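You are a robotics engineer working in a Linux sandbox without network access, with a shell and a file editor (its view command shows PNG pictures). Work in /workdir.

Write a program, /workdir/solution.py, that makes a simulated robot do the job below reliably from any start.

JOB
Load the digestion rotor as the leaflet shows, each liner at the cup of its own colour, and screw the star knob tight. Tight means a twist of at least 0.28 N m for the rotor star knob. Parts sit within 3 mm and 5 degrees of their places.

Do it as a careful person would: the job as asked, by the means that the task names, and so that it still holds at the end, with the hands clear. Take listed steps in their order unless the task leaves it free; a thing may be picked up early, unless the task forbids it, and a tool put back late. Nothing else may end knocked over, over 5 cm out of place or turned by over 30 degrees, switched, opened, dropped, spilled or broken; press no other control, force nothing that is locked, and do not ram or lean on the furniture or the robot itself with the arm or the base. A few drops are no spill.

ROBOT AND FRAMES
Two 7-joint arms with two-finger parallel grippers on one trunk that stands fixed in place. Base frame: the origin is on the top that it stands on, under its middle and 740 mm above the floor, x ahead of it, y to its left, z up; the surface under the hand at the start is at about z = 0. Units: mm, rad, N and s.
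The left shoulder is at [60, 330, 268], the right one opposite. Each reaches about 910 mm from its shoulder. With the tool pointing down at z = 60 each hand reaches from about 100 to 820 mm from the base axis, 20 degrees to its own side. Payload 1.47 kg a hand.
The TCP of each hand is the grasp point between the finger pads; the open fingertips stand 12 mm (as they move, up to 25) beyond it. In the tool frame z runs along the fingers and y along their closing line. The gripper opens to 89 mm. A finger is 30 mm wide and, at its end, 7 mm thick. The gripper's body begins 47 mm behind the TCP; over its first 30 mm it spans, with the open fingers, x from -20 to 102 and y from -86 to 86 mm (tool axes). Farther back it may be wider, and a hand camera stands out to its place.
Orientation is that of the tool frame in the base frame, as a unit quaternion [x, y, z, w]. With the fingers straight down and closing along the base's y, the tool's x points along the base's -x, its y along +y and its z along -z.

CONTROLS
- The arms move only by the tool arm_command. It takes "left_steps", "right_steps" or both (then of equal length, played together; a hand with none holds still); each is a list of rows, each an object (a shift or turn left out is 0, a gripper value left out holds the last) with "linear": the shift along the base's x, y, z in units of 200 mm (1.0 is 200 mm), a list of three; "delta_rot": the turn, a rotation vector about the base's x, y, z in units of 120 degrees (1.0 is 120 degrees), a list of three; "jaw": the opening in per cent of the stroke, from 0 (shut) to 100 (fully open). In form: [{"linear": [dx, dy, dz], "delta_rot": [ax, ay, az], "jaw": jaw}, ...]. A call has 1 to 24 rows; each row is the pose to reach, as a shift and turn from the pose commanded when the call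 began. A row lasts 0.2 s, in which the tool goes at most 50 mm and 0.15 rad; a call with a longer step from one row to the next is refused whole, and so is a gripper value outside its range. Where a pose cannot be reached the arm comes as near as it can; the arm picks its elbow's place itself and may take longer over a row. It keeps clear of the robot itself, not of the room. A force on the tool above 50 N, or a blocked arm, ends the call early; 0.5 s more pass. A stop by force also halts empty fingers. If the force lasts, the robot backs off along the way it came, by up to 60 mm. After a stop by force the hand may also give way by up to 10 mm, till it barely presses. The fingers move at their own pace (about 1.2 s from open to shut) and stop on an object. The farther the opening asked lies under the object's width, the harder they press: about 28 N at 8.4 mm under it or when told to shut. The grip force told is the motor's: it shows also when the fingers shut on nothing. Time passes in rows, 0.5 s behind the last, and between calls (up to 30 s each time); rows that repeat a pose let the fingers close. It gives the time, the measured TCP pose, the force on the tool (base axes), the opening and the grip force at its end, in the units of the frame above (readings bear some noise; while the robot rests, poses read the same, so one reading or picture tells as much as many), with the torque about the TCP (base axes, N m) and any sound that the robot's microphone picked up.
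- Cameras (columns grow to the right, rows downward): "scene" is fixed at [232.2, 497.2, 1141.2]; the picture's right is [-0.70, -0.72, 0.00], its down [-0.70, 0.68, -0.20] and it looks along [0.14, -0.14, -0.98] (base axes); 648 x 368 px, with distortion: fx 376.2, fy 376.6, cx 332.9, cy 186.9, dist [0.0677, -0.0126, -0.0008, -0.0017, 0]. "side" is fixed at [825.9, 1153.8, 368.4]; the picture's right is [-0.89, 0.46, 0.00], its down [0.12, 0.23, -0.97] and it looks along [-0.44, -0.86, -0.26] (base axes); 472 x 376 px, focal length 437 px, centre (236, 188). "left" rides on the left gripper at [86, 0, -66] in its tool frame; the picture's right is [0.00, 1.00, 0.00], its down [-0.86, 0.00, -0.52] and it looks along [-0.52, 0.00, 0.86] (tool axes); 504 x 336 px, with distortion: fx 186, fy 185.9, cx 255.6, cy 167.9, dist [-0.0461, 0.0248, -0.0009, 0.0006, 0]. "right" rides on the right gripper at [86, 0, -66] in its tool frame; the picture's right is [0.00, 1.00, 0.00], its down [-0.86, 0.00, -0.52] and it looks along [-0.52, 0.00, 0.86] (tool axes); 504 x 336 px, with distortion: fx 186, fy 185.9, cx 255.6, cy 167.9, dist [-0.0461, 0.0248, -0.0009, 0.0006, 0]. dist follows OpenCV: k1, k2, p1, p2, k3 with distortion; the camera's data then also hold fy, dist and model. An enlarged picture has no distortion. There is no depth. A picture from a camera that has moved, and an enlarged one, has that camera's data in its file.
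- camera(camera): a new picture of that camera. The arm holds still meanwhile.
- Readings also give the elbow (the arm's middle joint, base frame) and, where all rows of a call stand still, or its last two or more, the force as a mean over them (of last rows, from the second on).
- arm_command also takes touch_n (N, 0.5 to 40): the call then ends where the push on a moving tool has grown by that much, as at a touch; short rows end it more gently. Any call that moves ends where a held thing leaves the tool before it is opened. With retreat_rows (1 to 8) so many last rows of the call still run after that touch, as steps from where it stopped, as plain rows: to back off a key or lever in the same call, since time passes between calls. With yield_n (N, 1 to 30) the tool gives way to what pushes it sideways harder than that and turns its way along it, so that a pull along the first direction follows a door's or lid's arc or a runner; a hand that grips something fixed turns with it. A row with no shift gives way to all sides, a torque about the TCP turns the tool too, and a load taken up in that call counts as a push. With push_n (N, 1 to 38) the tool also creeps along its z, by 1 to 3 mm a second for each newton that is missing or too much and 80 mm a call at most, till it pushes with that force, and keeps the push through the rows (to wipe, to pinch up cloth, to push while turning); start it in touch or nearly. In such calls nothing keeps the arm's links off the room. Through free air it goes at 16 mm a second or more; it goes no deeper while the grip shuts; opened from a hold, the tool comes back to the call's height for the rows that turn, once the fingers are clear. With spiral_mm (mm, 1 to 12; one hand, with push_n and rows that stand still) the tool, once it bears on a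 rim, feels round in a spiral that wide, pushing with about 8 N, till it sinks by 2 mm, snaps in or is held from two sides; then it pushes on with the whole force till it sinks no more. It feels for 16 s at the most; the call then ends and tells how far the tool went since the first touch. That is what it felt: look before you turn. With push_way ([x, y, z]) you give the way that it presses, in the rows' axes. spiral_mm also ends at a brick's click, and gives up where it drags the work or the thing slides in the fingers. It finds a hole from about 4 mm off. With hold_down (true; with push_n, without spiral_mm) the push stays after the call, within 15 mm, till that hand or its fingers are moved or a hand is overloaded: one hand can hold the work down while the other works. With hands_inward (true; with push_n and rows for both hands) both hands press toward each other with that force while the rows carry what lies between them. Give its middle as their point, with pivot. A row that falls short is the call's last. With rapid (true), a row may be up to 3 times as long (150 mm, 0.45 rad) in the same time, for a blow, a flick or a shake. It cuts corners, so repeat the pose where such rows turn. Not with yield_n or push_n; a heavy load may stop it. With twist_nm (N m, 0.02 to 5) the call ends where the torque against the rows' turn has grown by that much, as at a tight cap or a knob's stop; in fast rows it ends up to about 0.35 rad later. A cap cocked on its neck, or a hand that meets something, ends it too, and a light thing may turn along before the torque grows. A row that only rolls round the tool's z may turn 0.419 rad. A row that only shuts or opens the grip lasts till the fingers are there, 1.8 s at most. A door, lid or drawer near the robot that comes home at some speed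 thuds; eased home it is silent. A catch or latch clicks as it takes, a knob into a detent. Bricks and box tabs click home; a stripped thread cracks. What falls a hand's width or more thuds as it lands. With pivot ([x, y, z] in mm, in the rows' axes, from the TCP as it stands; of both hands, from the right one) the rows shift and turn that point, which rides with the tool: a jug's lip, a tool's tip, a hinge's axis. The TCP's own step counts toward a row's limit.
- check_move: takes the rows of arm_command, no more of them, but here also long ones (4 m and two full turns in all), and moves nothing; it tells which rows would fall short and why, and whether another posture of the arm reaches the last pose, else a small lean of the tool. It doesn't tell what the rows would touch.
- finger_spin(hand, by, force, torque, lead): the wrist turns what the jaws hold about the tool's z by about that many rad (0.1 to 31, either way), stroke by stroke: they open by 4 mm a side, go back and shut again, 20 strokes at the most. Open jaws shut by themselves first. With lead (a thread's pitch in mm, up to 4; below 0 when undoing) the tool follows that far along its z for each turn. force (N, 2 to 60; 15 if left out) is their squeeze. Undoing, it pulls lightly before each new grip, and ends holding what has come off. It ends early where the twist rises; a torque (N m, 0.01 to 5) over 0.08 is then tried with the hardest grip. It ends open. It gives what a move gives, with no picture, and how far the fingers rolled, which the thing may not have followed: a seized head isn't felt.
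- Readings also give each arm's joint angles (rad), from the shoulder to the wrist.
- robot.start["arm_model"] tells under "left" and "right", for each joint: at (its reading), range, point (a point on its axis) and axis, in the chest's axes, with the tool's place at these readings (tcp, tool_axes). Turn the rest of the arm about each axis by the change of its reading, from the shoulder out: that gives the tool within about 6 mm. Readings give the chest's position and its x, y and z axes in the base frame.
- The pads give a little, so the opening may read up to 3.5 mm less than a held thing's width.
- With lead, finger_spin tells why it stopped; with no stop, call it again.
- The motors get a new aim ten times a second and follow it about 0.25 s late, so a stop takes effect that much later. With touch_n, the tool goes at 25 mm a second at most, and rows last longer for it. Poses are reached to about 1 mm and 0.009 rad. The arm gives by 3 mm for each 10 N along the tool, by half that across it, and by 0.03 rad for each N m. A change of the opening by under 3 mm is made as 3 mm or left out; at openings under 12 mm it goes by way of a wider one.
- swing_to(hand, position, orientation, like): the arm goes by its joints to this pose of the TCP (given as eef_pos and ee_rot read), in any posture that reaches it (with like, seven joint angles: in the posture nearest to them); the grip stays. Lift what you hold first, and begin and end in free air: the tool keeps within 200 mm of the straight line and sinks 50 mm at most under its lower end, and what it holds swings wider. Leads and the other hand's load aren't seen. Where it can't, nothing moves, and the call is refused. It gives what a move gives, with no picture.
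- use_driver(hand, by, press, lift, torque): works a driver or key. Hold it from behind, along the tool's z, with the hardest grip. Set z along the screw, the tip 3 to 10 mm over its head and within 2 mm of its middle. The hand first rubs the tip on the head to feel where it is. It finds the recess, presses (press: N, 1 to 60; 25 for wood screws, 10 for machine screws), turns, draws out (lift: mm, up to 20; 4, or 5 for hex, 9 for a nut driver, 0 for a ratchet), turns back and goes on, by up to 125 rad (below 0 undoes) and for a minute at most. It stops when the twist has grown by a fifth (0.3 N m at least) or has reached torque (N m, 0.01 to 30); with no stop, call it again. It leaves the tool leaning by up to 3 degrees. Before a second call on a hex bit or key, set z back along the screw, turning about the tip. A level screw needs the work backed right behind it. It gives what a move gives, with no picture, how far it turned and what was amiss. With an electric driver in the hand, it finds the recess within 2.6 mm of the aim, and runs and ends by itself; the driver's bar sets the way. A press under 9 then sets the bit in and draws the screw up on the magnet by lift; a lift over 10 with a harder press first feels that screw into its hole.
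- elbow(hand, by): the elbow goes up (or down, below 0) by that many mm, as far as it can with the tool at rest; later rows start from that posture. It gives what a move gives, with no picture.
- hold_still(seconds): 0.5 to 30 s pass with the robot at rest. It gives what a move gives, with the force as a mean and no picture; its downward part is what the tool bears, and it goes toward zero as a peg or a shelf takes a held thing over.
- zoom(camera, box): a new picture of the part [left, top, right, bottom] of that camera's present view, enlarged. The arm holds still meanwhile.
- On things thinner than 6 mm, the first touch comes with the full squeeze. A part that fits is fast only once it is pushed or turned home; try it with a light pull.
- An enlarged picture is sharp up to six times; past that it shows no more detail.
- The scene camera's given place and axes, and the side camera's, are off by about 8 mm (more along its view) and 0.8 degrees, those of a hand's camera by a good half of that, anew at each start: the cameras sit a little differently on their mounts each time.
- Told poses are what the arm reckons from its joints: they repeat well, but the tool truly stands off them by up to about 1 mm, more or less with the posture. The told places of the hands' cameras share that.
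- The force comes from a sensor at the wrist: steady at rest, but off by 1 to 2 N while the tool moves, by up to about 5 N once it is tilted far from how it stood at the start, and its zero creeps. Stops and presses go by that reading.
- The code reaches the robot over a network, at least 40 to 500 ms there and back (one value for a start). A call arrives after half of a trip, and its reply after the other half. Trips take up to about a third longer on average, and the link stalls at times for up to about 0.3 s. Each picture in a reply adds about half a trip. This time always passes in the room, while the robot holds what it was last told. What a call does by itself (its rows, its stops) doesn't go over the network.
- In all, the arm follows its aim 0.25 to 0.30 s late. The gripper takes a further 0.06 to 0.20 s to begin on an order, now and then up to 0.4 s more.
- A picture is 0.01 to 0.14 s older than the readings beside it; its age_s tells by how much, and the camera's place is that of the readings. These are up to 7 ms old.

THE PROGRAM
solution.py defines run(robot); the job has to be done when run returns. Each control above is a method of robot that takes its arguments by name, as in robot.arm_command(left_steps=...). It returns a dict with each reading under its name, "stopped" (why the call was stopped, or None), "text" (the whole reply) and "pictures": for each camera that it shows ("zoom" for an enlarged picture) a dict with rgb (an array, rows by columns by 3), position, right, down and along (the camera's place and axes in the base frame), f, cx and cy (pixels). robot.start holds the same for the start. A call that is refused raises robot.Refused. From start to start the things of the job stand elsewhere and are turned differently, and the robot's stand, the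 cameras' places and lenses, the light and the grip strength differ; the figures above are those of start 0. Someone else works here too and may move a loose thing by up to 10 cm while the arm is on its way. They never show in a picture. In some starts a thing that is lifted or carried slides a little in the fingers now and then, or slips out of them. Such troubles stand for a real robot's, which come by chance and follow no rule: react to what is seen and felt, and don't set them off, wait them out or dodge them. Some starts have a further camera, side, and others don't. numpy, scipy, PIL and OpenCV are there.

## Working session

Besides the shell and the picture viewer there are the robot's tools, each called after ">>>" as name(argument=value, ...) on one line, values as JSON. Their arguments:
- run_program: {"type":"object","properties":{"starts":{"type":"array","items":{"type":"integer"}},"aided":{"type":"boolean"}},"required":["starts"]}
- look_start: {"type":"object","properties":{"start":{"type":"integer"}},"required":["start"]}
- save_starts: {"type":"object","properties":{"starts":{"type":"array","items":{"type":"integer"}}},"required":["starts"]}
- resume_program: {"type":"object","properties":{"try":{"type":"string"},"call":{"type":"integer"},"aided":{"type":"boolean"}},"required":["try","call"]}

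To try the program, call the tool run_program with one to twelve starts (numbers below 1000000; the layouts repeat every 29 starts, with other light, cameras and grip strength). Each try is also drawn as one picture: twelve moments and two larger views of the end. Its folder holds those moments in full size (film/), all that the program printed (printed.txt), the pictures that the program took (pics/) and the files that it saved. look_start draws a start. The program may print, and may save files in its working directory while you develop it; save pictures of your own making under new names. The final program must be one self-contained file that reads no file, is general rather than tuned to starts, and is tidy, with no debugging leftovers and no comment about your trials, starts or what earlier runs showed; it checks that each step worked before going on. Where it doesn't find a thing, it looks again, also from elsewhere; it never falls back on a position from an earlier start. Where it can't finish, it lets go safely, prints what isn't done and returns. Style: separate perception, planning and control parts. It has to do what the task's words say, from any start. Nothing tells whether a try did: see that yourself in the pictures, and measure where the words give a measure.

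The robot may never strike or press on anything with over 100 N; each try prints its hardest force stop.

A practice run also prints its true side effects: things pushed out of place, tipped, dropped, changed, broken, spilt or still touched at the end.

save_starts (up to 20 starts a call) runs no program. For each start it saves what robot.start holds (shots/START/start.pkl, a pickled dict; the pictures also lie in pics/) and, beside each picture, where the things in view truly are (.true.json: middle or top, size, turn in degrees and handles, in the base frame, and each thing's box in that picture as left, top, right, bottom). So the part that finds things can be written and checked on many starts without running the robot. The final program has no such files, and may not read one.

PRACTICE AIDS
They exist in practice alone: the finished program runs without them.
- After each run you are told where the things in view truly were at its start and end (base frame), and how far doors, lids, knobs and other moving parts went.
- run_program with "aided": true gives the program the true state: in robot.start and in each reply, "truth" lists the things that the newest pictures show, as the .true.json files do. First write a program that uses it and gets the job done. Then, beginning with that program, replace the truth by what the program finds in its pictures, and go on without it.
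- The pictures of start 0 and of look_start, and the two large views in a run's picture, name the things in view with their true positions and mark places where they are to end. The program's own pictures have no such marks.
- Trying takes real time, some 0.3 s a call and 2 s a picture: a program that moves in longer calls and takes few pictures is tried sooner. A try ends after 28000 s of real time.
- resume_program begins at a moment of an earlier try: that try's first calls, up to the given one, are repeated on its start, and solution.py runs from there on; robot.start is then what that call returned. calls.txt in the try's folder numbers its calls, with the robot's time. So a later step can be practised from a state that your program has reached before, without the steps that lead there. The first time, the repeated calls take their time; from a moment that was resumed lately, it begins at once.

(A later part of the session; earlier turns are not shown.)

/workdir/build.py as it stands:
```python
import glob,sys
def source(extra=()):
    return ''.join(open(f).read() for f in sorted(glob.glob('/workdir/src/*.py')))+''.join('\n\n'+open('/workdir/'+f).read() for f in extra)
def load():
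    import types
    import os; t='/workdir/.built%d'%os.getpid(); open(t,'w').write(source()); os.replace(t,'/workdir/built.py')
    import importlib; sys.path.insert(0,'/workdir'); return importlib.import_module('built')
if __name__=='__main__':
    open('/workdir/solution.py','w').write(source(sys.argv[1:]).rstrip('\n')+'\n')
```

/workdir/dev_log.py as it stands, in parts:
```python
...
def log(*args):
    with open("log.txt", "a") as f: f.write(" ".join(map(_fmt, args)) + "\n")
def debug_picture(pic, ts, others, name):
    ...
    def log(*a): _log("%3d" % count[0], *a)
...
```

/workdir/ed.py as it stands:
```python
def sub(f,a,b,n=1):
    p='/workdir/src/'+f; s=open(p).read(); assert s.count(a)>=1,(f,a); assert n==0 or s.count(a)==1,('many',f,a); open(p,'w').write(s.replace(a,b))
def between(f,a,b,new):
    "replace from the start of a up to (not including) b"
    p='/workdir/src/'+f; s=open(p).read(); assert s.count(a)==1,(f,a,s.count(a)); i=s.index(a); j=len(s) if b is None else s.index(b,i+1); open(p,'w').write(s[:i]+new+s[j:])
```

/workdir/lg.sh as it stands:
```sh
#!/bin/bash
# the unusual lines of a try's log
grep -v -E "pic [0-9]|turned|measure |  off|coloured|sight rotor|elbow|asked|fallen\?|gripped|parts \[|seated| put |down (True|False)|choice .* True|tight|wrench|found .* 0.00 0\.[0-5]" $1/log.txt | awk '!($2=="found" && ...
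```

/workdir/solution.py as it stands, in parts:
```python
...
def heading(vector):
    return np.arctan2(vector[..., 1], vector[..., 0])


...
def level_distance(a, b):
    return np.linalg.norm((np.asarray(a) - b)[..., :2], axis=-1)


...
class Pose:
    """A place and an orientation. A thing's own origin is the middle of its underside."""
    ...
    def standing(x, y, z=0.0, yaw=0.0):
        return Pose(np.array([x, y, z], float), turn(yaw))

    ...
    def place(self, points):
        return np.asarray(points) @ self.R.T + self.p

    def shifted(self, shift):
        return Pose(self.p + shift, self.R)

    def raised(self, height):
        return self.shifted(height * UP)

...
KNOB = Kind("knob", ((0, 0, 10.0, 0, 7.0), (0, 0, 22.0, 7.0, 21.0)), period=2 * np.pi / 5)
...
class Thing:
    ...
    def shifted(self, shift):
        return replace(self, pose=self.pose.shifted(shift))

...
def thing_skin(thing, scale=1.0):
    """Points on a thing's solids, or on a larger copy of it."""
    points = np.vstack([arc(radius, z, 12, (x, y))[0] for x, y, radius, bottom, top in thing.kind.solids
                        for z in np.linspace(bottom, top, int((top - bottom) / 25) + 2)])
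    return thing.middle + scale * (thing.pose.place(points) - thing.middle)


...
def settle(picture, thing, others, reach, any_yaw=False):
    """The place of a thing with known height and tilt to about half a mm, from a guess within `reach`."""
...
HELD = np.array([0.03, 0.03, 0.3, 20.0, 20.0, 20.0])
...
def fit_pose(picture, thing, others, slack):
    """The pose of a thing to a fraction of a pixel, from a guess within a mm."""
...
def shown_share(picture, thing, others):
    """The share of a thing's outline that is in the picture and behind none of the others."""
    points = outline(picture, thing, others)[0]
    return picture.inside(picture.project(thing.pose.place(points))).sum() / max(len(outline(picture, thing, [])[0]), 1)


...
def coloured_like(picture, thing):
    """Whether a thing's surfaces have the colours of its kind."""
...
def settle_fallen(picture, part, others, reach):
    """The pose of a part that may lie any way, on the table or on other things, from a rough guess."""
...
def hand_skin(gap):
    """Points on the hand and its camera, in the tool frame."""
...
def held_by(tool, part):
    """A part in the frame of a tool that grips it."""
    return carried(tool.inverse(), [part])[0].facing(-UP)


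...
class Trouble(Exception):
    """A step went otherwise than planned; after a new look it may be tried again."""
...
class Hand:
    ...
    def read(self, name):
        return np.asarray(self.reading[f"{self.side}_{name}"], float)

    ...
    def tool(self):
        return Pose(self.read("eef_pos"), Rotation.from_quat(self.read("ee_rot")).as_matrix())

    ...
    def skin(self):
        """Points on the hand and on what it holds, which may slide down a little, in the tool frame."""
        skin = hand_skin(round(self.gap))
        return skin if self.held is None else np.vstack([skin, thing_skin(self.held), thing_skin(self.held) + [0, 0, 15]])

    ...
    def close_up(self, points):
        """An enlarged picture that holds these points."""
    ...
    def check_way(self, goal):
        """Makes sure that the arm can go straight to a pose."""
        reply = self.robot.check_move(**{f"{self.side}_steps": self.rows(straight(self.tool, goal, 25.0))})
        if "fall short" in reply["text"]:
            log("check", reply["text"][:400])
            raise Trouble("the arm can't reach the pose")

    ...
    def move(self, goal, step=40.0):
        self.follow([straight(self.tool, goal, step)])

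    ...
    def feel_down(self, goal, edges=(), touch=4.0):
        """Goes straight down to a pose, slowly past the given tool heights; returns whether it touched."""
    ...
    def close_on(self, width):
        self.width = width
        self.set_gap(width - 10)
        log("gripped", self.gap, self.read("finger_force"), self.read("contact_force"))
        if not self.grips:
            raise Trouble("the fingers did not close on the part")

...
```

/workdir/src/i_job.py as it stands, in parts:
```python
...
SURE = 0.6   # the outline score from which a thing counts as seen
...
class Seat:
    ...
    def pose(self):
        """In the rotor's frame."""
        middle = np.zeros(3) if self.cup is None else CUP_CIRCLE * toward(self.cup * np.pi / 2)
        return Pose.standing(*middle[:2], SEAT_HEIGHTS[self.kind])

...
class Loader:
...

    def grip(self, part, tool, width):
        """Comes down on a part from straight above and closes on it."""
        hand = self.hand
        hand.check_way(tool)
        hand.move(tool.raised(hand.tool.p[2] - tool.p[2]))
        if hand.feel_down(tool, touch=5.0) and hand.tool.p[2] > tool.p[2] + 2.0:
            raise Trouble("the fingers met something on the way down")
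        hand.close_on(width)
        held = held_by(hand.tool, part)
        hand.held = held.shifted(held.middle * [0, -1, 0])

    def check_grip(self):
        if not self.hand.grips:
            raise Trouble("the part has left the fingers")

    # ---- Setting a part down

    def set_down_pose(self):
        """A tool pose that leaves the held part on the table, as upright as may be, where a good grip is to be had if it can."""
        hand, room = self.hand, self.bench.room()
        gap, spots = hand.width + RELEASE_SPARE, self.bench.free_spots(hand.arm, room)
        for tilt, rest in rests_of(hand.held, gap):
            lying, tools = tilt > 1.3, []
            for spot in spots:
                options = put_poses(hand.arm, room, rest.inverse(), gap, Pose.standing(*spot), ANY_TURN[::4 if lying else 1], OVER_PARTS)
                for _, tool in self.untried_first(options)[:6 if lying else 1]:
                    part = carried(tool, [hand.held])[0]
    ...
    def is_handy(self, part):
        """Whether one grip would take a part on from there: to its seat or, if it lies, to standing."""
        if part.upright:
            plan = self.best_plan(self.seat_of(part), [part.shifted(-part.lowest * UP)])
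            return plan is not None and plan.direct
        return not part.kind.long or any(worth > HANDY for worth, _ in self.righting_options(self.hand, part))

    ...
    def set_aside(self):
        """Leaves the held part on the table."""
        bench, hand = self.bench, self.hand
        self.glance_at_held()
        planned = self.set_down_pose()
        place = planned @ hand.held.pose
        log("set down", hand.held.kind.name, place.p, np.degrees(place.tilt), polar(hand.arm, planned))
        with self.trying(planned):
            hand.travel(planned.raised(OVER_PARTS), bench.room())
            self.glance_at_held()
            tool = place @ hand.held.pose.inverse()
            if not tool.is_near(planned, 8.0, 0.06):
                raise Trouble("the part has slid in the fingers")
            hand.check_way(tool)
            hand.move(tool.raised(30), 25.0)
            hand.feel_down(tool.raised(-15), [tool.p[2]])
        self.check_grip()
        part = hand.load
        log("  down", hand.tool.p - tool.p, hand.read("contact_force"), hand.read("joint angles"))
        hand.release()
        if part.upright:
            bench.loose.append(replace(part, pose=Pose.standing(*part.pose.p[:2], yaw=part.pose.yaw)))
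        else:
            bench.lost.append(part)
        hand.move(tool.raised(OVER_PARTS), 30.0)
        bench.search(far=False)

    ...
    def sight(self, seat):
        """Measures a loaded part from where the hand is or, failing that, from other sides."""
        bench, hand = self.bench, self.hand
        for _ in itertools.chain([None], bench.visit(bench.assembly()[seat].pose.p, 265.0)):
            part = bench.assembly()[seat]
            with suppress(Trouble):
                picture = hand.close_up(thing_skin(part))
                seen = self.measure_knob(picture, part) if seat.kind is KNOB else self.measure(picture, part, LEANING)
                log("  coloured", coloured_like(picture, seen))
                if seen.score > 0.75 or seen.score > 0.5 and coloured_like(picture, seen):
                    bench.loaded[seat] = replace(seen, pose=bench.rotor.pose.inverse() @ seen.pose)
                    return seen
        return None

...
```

```bash
cd /workdir && grep -n -A32 "put knob" runs/022_start19/log.txt | cut -c1-260; cat src/e_planning.py
```

```text
365:389 put knob 7.90 [  1.1  580.18 180.6    0.56  -0.    -0.    -0.  ]
366-391 held 0.72 shift [-0.95 -0.24 -0.46] turn [-0.76 -0.42 -0.29] gap 41.60
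367-391    pic 85
368-391 measure rotor 0.81 shift [-0.13  0.18  0.15] top [-0.13  0.18  0.15] tilt 0.00
369-391    pic 86
370-393 held 0.73 shift [-0.3  -0.39 -0.12] turn [-0.08 -0.03 -0.54] gap 41.60
371-393    pic 87
372-393 measure rotor 0.80 shift [ 0.21 -0.21 -0.02] top [ 0.21 -0.21 -0.02] tilt 0.00
373-393    pic 88
374-393   off [ 0.26 -0.08 49.2 ] 0.17 [ 0.51  0.5   0.76  1.51 -0.34  1.29 -0.36]
375-396     [call 396 arm_command] stopped in row 10 (right hand): the force on the tool changed by as much as was asked; the commanded pose now lies on the row's line, as far along as the tool got 
376-397   down True short -0.79 [ 1.65 -3.    8.01] [ 0.  -8.4  5.8] 41.60
377-399 PRINT knob: the hand fell short of its goal
378-402 measure knob 0.90 [ 0.55  0.4  -0.41] 160.73 0.72
379-402    pic 89
380-402   coloured False
381-402   seated knob [-0.16  0.4   7.6 ] 0.00
382-403 measure knob 0.91 [0.18 0.01 0.21] 160.94 0.71
383-403    pic 90
384-403   coloured False
385-403 wrench 3.77 160.94
386-407     [call 407 elbow] None 
387-412 gripped 42.00 26.5 [0.  2.6 0.5]
388-413   turned 3.77 3.76 0.90 [ 0.03 -0.2   0.02] 42.00 [-0.2  0.6  0.3] [-0.11 -0.05  0.04] 0.02
389-417 gripped 42.00 25.8 [-0.3  0.7  0.7]
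390-418   turned 3.78 3.77 1.80 [-0.27  0.2  -0.18] 42.00 [-0.3  0.7 -0.2] [-0.09 -0.06  0.06] 0.03
391-422 gripped 42.00 25.1 [-0.3  0.5  0.5]
392-423   turned 3.77 3.78 2.70 [-0.87  0.5   0.03] 42.00 [-3.4  1.3  0.2] [-0.07 -0.03  0.04] 0.02
393-427 gripped 42.00 24.9 [-0.9 -0.7  0.6]
394-428   turned 3.77 3.76 3.60 [-0.27  0.3   0.02] 42.00 [-1.   0.3  0.4] [-0.12 -0.1   0.03] 0.00
395-432 gripped 42.00 24.8 [0.  1.7 0.3]
396-433   turned 3.77 3.78 4.50 [-0.67  0.5   0.12] 42.00 [-1.6  3.8  0.2] [-0.18 -0.05  0.07] 0.05
397-437 gripped 41.60 25.0 [-0.3  0.7  0.3]


# ======================================================================================
# Planning
# ======================================================================================

DOWN = np.diag([1.0, -1.0, -1.0])   # the tool with its fingers straight down and its camera toward +x
FULL_GAP = 88.8
OVER_PARTS = 122.0                  # a height that clears every part standing on the table
OVER_ROTOR = SPINDLE_TOP + 15
MOST_ROLL = 2.4                     # of the wrist, either way from having the camera outward
PICK_SPARE, RELEASE_SPARE = 14.0, 9.0   # by how much the fingers open wider than a part
KNOB_STEP = KNOB.period / 2             # grips this far apart each have one pad on a lobe and one across two
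LEANS = (0, 10, -10, 20, -20, 30, -30, 40)  # degrees
ANY_TURN, QUARTER_TURNS = np.arange(36) * np.pi / 18, np.arange(4) * np.pi / 2
MOST_LEAN = np.radians(77)


@dataclass(frozen=True)
class Grip:
    """Where a kind of part is gripped: from above when it stands, across its body when it has fallen."""
    width: float
    depths: tuple     # of the fingertips under the part's top: a deep, secure one, then any that needs less room
    girth: float      # the width of its body
    stations: tuple   # heights in the part at which its body may be gripped, the best first


GRIPS = {SLEEVE: Grip(40.0, (44.0, 18.0), 40.0, (42, 56, 28, 70, 14, 80, 4)),
         LINER: Grip(32.0, (42.0, 17.0), 32.0, (66, 82, 52, 96, 36, 20, 6)),
         LID: Grip(18.0, (13.0,), 36.0, (10.5,)),
         CROSS: Grip(48.0, (18.0,), 48.0, (23,)),
         KNOB: Grip(42.0, (17.0,), 42.0, (12,))}


# ---- The shapes of the robot and the room ---------------------------------------------

def tool_turn(yaw, lean=0.0):
    """The tool with its camera toward `yaw` and its fingertips leaning away from the camera."""
    return turn(yaw) @ DOWN @ spin([0.0, -lean, 0.0])


def fingertip(gap):
    """How far the fingertips stand beyond the TCP."""
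    return np.sqrt(59 ** 2 - (gap / 2 - 7.5) ** 2) - 34


def box_skin(step, *ranges):
    """Points on the faces of a box."""
    axes = [np.linspace(low, high, max(int(np.ceil((high - low) / step)), 1) + 1) for low, high in ranges]
    points = np.array(list(itertools.product(*axes)))
    return points[np.any(np.isclose(points[..., None], np.array(ranges)), axis=(1, 2))]


@lru_cache
def hand_skin(gap):
    """Points on the hand and its camera, in the tool frame."""
    tip, inner = fingertip(gap), gap / 2
    link_y, link_z = 52 + 0.39 * gap, -39 - 0.31 * gap
    finger = np.vstack([box_skin(11, (-16, 16), (inner, inner + 7), (tip - 9, tip)),
                        box_skin(11, (-16, 16), (inner, inner + 14), (tip - 40, tip - 9)),
                        *(box_skin(16, (-16, 16), (y - 8, y), (z - 20, z))
                          for y, z in np.linspace((inner + 17, tip - 42), (link_y, link_z), 4))])
    return np.vstack([finger, finger * [1, -1, 1],
                      box_skin(14, (-27, 27), (-51, 51), (-70, -47)), box_skin(19, (-37, 37), (-51, 51), (-155, -70)),
                      box_skin(12, (-55, -37), (-17, 17), (-120, -84)), box_skin(14, (75, 108), (-14, 14), (-100, -64)),
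                      box_skin(14, (50, 75), (-14, 14), (-125, -90))])


def fingers(tool, gap):
    """The fingers as a thing that hides others from the hand's camera."""
    tip = fingertip(gap)
    pads = [(x, side * (gap / 2 + 6), 7.0, tip - 40, tip + 1) for x in (-11, 0, 11) for side in (-1, 1)]
    links = [(x, side * (gap / 2 + y), 14.0, -70, tip - z) for x in (-6, 6) for side in (-1, 1) for y, z in ((13, 30), (30, 50))]
    return Thing(Kind("fingers", tuple(pads + links)), tool)


def rod(start, end, radius):
    axis = np.asarray(end, float) - start
    length = np.linalg.norm(axis)
    return Thing(Kind("rod", ((0, 0, radius, -0.6 * radius, length + 0.6 * radius),)),
                 Pose(np.asarray(start, float), turn_between(UP, axis / length)))


MAST = [Thing(Kind("mast", ((0, 0, 47.0, 0, 87.0),) + tuple((x, y, 18.0, 85.0, 106.0) for x in range(-105, 57, 20)
                                                            for y in (-12, 12))), Pose.standing(0, 0)),
        rod((-5, 0, 105), (-190, 0, 815), 19.0)]


@dataclass
class Room:
    """What is in an arm's way: things, the leaflet (known to within `doubt`) and the wall behind it."""
    things: list
    leaflet: Pose
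    doubt: float = 0.0

    def without(self, *things):
        return replace(self, things=[thing for thing in self.things if thing not in things])

    def cleared(self, spot, *kinds):
        """The room without the things of these kinds that stand at a spot."""
        return self.without(*(thing for thing in self.things if thing.kind in kinds and level_distance(thing.pose.p, spot) < 10))

    def behind_leaflet(self, points):
        """The distance of points from the leaflet and the wall."""
        across, back, up = np.moveaxis((points - self.leaflet.p) @ self.leaflet.R, -1, 0)
        stand = np.maximum(np.maximum(np.abs(across) - LEAFLET_WIDTH / 2, up - LEAFLET_LENGTH * np.cos(LEAFLET_LEAN)),
                           up * np.sin(LEAFLET_LEAN) - back * np.cos(LEAFLET_LEAN))
        return np.minimum(stand, WALL_BEHIND_LEAFLET - back) - self.doubt

    def distance(self, points, horizon=120.0):
        """The distance of points from the nearest obstacle, exact up to `horizon`."""
        distance = self.behind_leaflet(points)
        for thing in self.things:
            centre, radius = thing.ball
            near = ((points - centre) ** 2).sum(-1) < (radius + horizon) ** 2
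            distance[near] = np.minimum(distance[near], distance_to(thing, points[near]))
        return distance

    def in_front(self, points, eye):
        """Whether points can be seen from `eye` past the leaflet."""
        return self.behind_leaflet(np.linspace(points, eye, 16)).min(0) > -self.doubt

    def could_stand(self, spots):
        """Whether a part's middle could be over these spots of the table."""
        return self.distance(spots * [1, 1, 0] + 6 * UP, 30.0) > 8


class Linkage:
    """An arm in the posture that keeps its elbow up, in the upright plane through its wrist."""
    FOREARM_KINK = 0.222
    WRIST_SPAN = 144.0, 636.0   # least and greatest distance from the shoulder
    COLUMN_RADIUS = 67.0        # the robot keeps its hand out of this
    KEEP_OUT = 62.0             # and its two arms this far apart

    def __init__(self, model, chest):
        joints, tool = chest.place(model["point"]), chest.place(model["tcp"])
        self.shoulder = joints[1]
        self.upper, self.fore = np.linalg.norm(joints[3] - joints[1]), np.linalg.norm(joints[5] - joints[3])
        self.back = (tool - joints[5]) @ chest.R @ model["tool_axes"][2]
        self.aside = np.sqrt(np.sum((tool - joints[5]) ** 2) - self.back ** 2)
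        self.sense = np.sign(model["axis"][0][2])

    def posture(self, p, R):
        """For tool poses: the arm's bends (shoulder, elbow, wrist, behind the tool), and its slack in mm."""
        along = R[..., 2]
        hub = p - self.back * along
        forearm = toward(heading(hub - self.shoulder))
        for _ in range(3):
            outward = unit(forearm - along * (forearm * along).sum(-1, keepdims=True))
            wrist = hub - self.aside * outward
            ray = wrist - self.shoulder
            span, radius, level = np.linalg.norm(ray, axis=-1), level_distance(ray, 0), toward(heading(ray))
            cosine = (self.upper ** 2 + span ** 2 - self.fore ** 2) / (2 * self.upper * span)
            rise = (np.arctan2(ray[..., 2], radius) + np.arccos(np.clip(cosine, -1, 1)))[..., None]
            elbow = self.shoulder + self.upper * (level * np.cos(rise) + UP * np.sin(rise))
            drop = np.arcsin(unit(wrist - elbow)[..., 2:]) - self.FOREARM_KINK
            forearm = level * np.cos(drop) + UP * np.sin(drop)
        bend = -(along * (UP * np.cos(drop) - level * np.sin(drop))).sum(-1)
        roll = np.arccos(np.clip((R[..., 0] * outward).sum(-1), -1, 1))
        slack = np.min([span - self.WRIST_SPAN[0], self.WRIST_SPAN[1] - span,
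                        level_distance(hub, self.shoulder) - self.aside - 45,
                        200 * (bend - 0.25), 200 * (MOST_ROLL - roll), 200 * (2.9 - np.abs(heading(ray)))], axis=0)
        return np.stack([np.broadcast_to(self.shoulder, p.shape), elbow, wrist, hub], axis=-2), slack

    def roll(self, tool):
        return wrap(heading(tool.R[:, 0]) - heading(tool.p - self.shoulder))

    def shape(self, tool, elbow=None, spare=KEEP_OUT):
        """The whole arm as things, thicker by `spare`."""
        shoulder, planned, wrist, hub = self.posture(tool.p, tool.R)[0]
        elbow = planned if elbow is None else elbow
        links = [(shoulder * [1, 1, 0] + 28 * UP, shoulder, 52.0), (shoulder, elbow, 65.0), (elbow, wrist, 65.0),
                 (wrist, hub, 55.0), (hub, tool.p, 55.0), (*tool.place([[0, -60, -60], [0, 60, -60]]), 45.0),
                 (*tool.place([[0, 0, -95], [85, 0, -85]]), 38.0)]
        return [rod(start, end, radius + spare) for start, end, radius in links]

    def margins(self, room, tools, skin):
        """For each tool pose, how far the arm and `skin` keep from the room and (but for the fingertips) the table; and its slack."""
        p, R = np.array([tool.p for tool in tools]), np.array([tool.R for tool in tools])
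        bends, slack = self.posture(p, R)
        links = np.concatenate([bends, (p - 155 * R[..., 2])[:, None]], axis=1)
        links = np.linspace(links[:, :-1], links[:, 1:], 8, axis=2)
        arm = (np.minimum(room.distance(links), links[..., 2]) - np.array([60, 58, 48, 45])[:, None]).min((1, 2))
        points = skin @ R.transpose(0, 2, 1) + p[:, None]
        column = np.hypot(level_distance(points, self.shoulder), np.maximum(points[..., 2] - self.shoulder[2], 0))
        hand = np.minimum(room.distance(points, 45.0), column - self.COLUMN_RADIUS).min(1)
        return np.min([arm, hand, points[:, skin[:, 2] < -25, 2].min(1)], axis=0), slack


# ---- Where to grip, and where to look from --------------------------------------------

def grip_pose(kind, yaw, lean, depth):
    """The tool in a part's own frame, gripping it. A leaning pad takes the part near its lower corner."""
    R = tool_turn(yaw, lean)
    contact = np.array([18 * lean, 0.0, fingertip(GRIPS[kind].width)])
    corner_drop = (16 - 18 * abs(lean)) * np.sin(abs(lean))
    return Pose((kind.height - depth + corner_drop) * UP - R @ contact, R)


def best_descents(arm, room, tools, gap, rise, penalties=0.0):
    """Tool poses that the hand can come straight down to from `rise` above: (worth, pose), best first."""
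    slack = np.min([arm.posture(np.array([tool.p + height * UP for tool in tools]), np.array([tool.R for tool in tools]))[1]
                    for height in np.linspace(0, rise, 4)], axis=0)
    ranked = []
    for tool, spare, penalty in zip(tools, slack, np.broadcast_to(penalties, len(tools))):
        if spare > 0:
            heights = np.linspace(0, rise, int(rise / 35) + 2)
            margin = arm.margins(room, [tool.raised(height) for height in heights], hand_skin(gap))[0].min()
            if margin > 1:
                worth = min(margin, 14) - 2 * max(5 - margin, 0) + 0.1 * min(spare, 30) - 1.5 * abs(arm.roll(tool)) - penalty
                ranked.append((worth, tool))
    return sorted(ranked, key=lambda item: -item[0])


def pick_poses(arm, room, part, lean, depth, rise=OVER_PARTS):
    grip = GRIPS[part.kind]
    yaws = KNOB_STEP * (np.arange(10) + 0.5) if part.kind is KNOB else np.arange(24) * np.pi / 12
    upright = Pose.standing(*part.pose.p, yaw=part.pose.yaw)
    tools = [upright @ grip_pose(part.kind, yaw, lean, depth) for yaw in yaws]
    return best_descents(arm, room.without(part), tools, grip.width + PICK_SPARE, rise)


def put_poses(arm, room, hold, gap, place, turns, rise, view=None):
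    """Tool poses that set a held part (at `hold` in the tool frame) at `place`, the camera toward `view` if given."""
    tools = [place @ Pose.standing(0, 0, yaw=yaw) @ hold.inverse() for yaw in turns]
    askew = 0.0 if view is None else np.abs(wrap(np.array([tool.yaw for tool in tools]) - view))
    return best_descents(arm, room, tools, gap, rise, 6 * np.maximum(askew - 1.3, 0))


def held_by(tool, part):
    """A part in the frame of a tool that grips it."""
    return carried(tool.inverse(), [part])[0].facing(-UP)


def rests_of(held, gap):
    """Ways to leave a held part on the table at the origin, the most upright first: (the part's tilt, tool pose)."""
    for tilt in np.radians((0, 90) if held.kind.long else range(0, 121, 12)):
        for side in (1, -1):
            part = Thing(held.kind, Pose(np.zeros(3), spin([0.0, side * tilt, 0.0]) @ turn(np.pi / 2 - heading(held.pose.R[1]))))
            tool = part.pose @ held.pose.inverse()
            skin = hand_skin(gap)
            lowest = min(part.lowest, (tool.place(skin)[:, 2] - np.where(skin[:, 2] < -25, 6.0, 1.0)).min())
            if -tool.R[2, 2] > np.cos(MOST_LEAN) and part.lowest - lowest < (0.1 if held.kind.long else 8.0):
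                yield tilt, tool.raised(-lowest)
                break


def within_reach(arm, rest, spots):
    """Whether the arm can set a part down in this way at some of the spots."""
    turns = np.array([turn(yaw) for yaw in ANY_TURN[::2]])
    p = np.array(spots)[:, None] + turns @ rest.p
    R = np.broadcast_to(turns @ rest.R, p.shape + (3,))
    return (np.minimum(arm.posture(p, R)[1], arm.posture(p + OVER_PARTS * UP, R)[1]) > 5).sum() > 6


def body_grips(part):
    """Tool poses that grip a fallen part across its body with the closing line level, each with a penalty."""
    grip, axis = GRIPS[part.kind], part.pose.R[:, 2]
    yaws = heading(axis) + np.array([0, np.pi]) if np.sin(part.pose.tilt) > 0.1 else np.arange(12) * np.pi / 6
    for yaw, lean, station, bite in itertools.product(yaws, np.radians(range(-60, 46, 15)), grip.stations, (13.5, 7.5)):
        contact, R = part.pose.place(station * UP), tool_turn(yaw, lean)
        drop = min(bite, contact[2] - 2.5)   # of the pads' lowest corner under the contact
        aside = (16 - 0.75 * drop) * np.clip(lean / 0.8, -1, 1)
        behind = (drop - (16 - abs(aside)) * np.sin(abs(lean))) / np.cos(lean)
        tool = Pose(contact - R @ [aside, 0.0, fingertip(grip.girth) - behind], R)
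        yield tool, 4 * lean ** 2 + grip.stations.index(station) + 3 * (bite < 10)


def righting_poses(arm, room, part, spare, spots):
    """Grips on a fallen part as (worth, pose), best first. The more upright it can be left at the spots, the better."""
    girth, ranked = GRIPS[part.kind].girth, []
    tools, penalties = zip(*body_grips(part))
    for worth, tool in best_descents(arm, room.without(part), tools, girth + spare, OVER_PARTS, penalties):
        if distance_to(part, tool.place(hand_skin(girth + 6))).min() > 1.5:
            rests = (rest for rest in rests_of(held_by(tool, part), girth + RELEASE_SPARE) if within_reach(arm, rest[1], spots))
            ranked += [(worth - 25 * tilt - 6 * (1 + rest.R[2, 2]), tool) for tilt, rest in itertools.islice(rests, 1)]
    return sorted(ranked, key=lambda item: -item[0])


def free_turns(arm, room, tool):
    """How far the hand on the knob can turn back and on, as whole numbers of steps (back first)."""
    limits = []
    for way in (1, -1):
        tools = [Pose(tool.p, turn(way * half * KNOB_STEP / 2) @ tool.R) for half in range(1, 17)]
        margin, slack = arm.margins(room, tools, hand_skin(GRIPS[KNOB].width + PICK_SPARE))
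        limits.append(way * (int(np.argmin(np.append((margin > 6) & (slack > 0), False))) // 2))
    return limits


# ---- Ways through the air -------------------------------------------------------------

def polar(arm, tool):
    """A tool pose as heading, radius, height, roll and tilt (two numbers) about the arm's column."""
    angle, roll = heading(tool.p - arm.shoulder), arm.roll(tool)
    tilt = Rotation.from_matrix(turn(-angle - roll) @ tool.R @ DOWN).as_rotvec()
    return np.array([angle, level_distance(tool.p, arm.shoulder), tool.p[2], roll, *tilt])


def from_polar(arm, x):
    return Pose(arm.shoulder * [1, 1, 0] + x[1] * toward(x[0]) + x[2] * UP, turn(x[0] + x[3]) @ spin(x[4:]) @ DOWN)


def polar_leg(arm, start, end):
    """Tool poses a row apart from one polar pose to another."""
    change = end - start
    length = np.linalg.norm([change[0] * max(start[1], end[1]), change[1], change[2]])
    angle = abs(change[0] + change[3]) + np.linalg.norm(change[4:])
    count = int(np.ceil(max(length / 40, angle / 0.135)))
    return [from_polar(arm, start + change * step / count) for step in range(1, count + 1)]


def detours(a, b):
    """Lists of stops that lead from one polar pose to another, the plainest first."""
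    def by_way_of(radii, lift, slant=0.0):
        stops = [a + slant * (b - a), b + slant * (a - b)]
        for stop, radius in zip(stops, radii):
            stop[1:3] = radius, max(a[2], b[2]) + lift
        return [a, *stops, b]

    yield [a, b]
    for lift, bulge, slant in sorted(itertools.product((0, 40, 90, 160), (0, 70, -70, 150, -150), (0.0, 0.25)),
                                     key=lambda detour: detour[0] + abs(detour[1]) + 100 * detour[2]):
        yield by_way_of((a[1] + bulge, b[1] + bulge), lift, slant)
    for lift, radius in itertools.product((0, 70, 150), (min(a[1], b[1]), 350, 230)):
        yield by_way_of((radius, radius), lift)


def plan_way(arm, room, start, goal, skin, roll=None):
    """Legs of tool poses from start to goal that keep clear of the room, or None."""
    a, b = polar(arm, start), polar(arm, goal)
    if roll is not None:
        a[3] = roll + wrap(a[3] - roll)
    margins, slacks = arm.margins(room, [start, goal], skin)
    best, best_cost = None, np.inf
    for stops in detours(a, b):
        legs = [leg for leg in (polar_leg(arm, *pair) for pair in zip(stops, stops[1:])) if leg]
        tools = [tool for leg in legs for tool in leg]
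        if not tools:
            return []
        if arm.posture(np.array([tool.p for tool in tools]), np.array([tool.R for tool in tools]))[1].min() < min(*slacks, 0) - 5:
            continue
        margin = arm.margins(room, tools, skin)[0]
        gone = np.array([[np.linalg.norm(tool.p - end.p) for end in (start, goal)] for tool in tools])
        wanted = np.minimum((margins - 2 + 0.15 * gone).min(1), 22.0)
        cost = np.maximum(wanted - margin, 0).max()
        if cost < best_cost and margin.min() > min(*margins, 10.0) - 3:
            best, best_cost = legs, cost
        if best_cost == 0:
            break
    return best


def parking_poses(arm, room, work):
    """Poses for an idle arm that it can swing to from the last spot of the work, the farthest from them all first."""
    angles = np.radians(np.arange(-160, 161, 10))
    home = np.abs(angles - heading(work[-1] - arm.shoulder)).argmin()
    found = []
    for radius, height in ((190, 550), (260, 470), (260, 550), (330, 470), (330, 550), (450, 420), (450, 500)):
        tools = [from_polar(arm, np.array([angle, radius, height, 0, 0, 0, 0])) for angle in angles]
        margin, slack = arm.margins(room, tools, hand_skin(FULL_GAP))
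        free = (margin > 20) & (slack > 0)
        for i, tool in enumerate(tools):
            if free[min(i, home):max(i, home) + 1].all():
                bends = np.vstack([arm.posture(tool.p, tool.R)[0][1:], tool.place([100, 0, 0])])
                distances = level_distance(bends[:, None], work).min(1)
                found.append((distances.min() + 0.2 * distances.mean() + 0.2 * height, tool))
    return [tool for _, tool in sorted(found, key=lambda item: -item[0])]


def viewing_pose(arm, room, spot, height, roll, skin):
    """A free pose with this roll, as nearly at `height` over the spot as may be; or None."""
    angle, radius = heading(spot - arm.shoulder), level_distance(spot, arm.shoulder)
    changes = sorted(itertools.product((0, 40, -40, 90, -90, -160, -240), (0, 50, 100)), key=lambda c: abs(c[0]) + c[1])
    for outward, upward in changes:
        tool = from_polar(arm, np.array([angle, radius + outward, height + upward, roll, 0, 0, 0]))
        margin, slack = arm.margins(room, [tool], skin)
        if margin[0] > 20 and slack[0] > 0:
            return tool
    return None
```

```bash
cd /workdir && cp -r src src_bak4 && cat > p1.py <<'EOF'
from ed import *
J='src/i_job.py'
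between(J, '''    def grip(self, part, tool, width):''', '''    def check_grip(self):''', '''    def grip(self, part, tool, width):
        """Comes down on a part from straight above, with a look just over it and another beside it, and closes on it."""
        hand = self.hand
        hand.check_way(tool)
        hand.move(tool.raised(hand.tool.p[2] - tool.p[2]))
        brink = thing_skin(part)[:, 2].max() + 8 - tool.place(hand.skin())[:, 2].min()
        for stop in (tool.raised(brink), tool):
            if hand.feel_down(stop, touch=5.0) and hand.tool.p[2] > tool.p[2] + 2.0:
                raise Trouble("the fingers met something on the way down")
            self.confirm(part)
        hand.close_on(width)
        held = held_by(hand.tool, part)
        hand.held = held.shifted(held.middle * [0, -1, 0])

    def confirm(self, part):
        """Makes sure that a part is still where the fingers are heading."""
        picture, screens = self.hand.close_up(thing_skin(part, 1.3)), self.bench.screens(part)
        seen = fit_pose(picture, settle(picture, part, screens, 3.0), screens, HELD)
        if seen.score < 0.45 and not part.stands:
            seen = settle_fallen(picture, part, screens, 4.0)
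        log("confirm", part.kind.name, seen.score, seen.middle - part.middle, shown_share(picture, part, screens))
        debug_picture(picture, [seen], screens, "confirm")
        if seen.score < 0.4 or level_distance(seen.middle, part.middle) > 4.5:
            raise Trouble("the part is no longer where it was")

''')
sub(J, '''            hand.feel_down(tool.raised(-15), [tool.p[2]])
        self.check_grip()
        part = hand.load
''', '''            hand.feel_down(tool.raised(-tool.place(hand_skin(round(hand.gap)))[:, 2].min() - 5), [tool.p[2]])
        self.check_grip()
        part = hand.load
''')
sub(J, '''        if part.upright:
            bench.loose.append(replace(part, pose=Pose.standing(*part.pose.p[:2], yaw=part.pose.yaw)))''','''        if part.upright and abs(part.lowest) < 6:
            bench.loose.append(replace(part, pose=Pose.standing(*part.pose.p[:2], yaw=part.pose.yaw)))''')
sub(J, '''                if seen.score > 0.75 or seen.score > 0.5 and coloured_like(picture, seen):''','''                if seen.score > (SURE if seat.kind is KNOB else 0.75) or seen.score > 0.5 and coloured_like(picture, seen):''')
EOF
python3 p1.py && python3 build.py dev_log.py && python3 -c "import ast;ast.parse(open('solution.py').read())" && sed -i 's/|coloured|/|coloured|confirm [a-z]+ 0\\.[6-9]|/' lg.sh && cat lg.sh
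```

```text
Traceback (most recent call last):
  File "/workdir/p1.py", line 3, in <module>
    between(J, '''    def grip(self, part, tool, width):''', '''    def check_grip(self):''', '''    def grip(self, part, tool, width):
    ~~~~~~~^^^^^^^^^^^^^^^^^^^^^^^^^^^^^^^^^^^^^^^^^^^^^^^^^^^^^^^^^^^^^^^^^^^^^^^^^^^^^^^^^^^^^^^^^^^^^^^^^^^^^^^^^^^^^^^^^^^^^^^^^^^^
            """Comes down on a part from straight above, with a look just over it and another beside it, and closes on it."""
            ^^^^^^^^^^^^^^^^^^^^^^^^^^^^^^^^^^^^^^^^^^^^^^^^^^^^^^^^^^^^^^^^^^^^^^^^^^^^^^^^^^^^^^^^^^^^^^^^^^^^^^^^^^^^^^^^^
    ...<22 lines>...
    
    
    ''')
    ^^^^
  File "/workdir/ed.py", line 5, in between
    p='/workdir/src/'+f; s=open(p).read(); assert s.count(a)==1,(f,a,s.count(a)); i=s.index(a); j=len(s) if b is None else s.index(b,i+1); open(p,'w').write(s[:i]+new+s[j:])
                           ~~~~^^^
FileNotFoundError: [Errno 2] No such file or directory: '/workdir/src/src/i_job.py'
```

```bash
cd /workdir && sed -i "s#J='src/i_job.py'#J='i_job.py'#" p1.py && python3 p1.py && python3 build.py dev_log.py && python3 -c "import ast;ast.parse(open('solution.py').read())" && sed -i 's/|coloured|/|coloured|confirm [a-z]+ 0\\.[6-9]|/' lg.sh && cat lg.sh
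```

```text
#!/bin/bash
# the unusual lines of a try's log
grep -v -E "pic [0-9]|turned|measure |  off|coloured|confirm [a-z]+ 0\.[6-9]|sight rotor|elbow|asked|fallen\?|gripped|parts \[|seated| put |down (True|False)|choice .* True|tight|wrench|found .* 0.00 0\.[0-5]" $1/log.txt | awk '!($2=="found" && $1<70)' | awk '!($2=="held" && $3>0.6)' | grep -v -E "pick [a-z]+ [A-Za-z]+ \[.* -?0\.  \] moved" | cut -c1-${2:-160}
```

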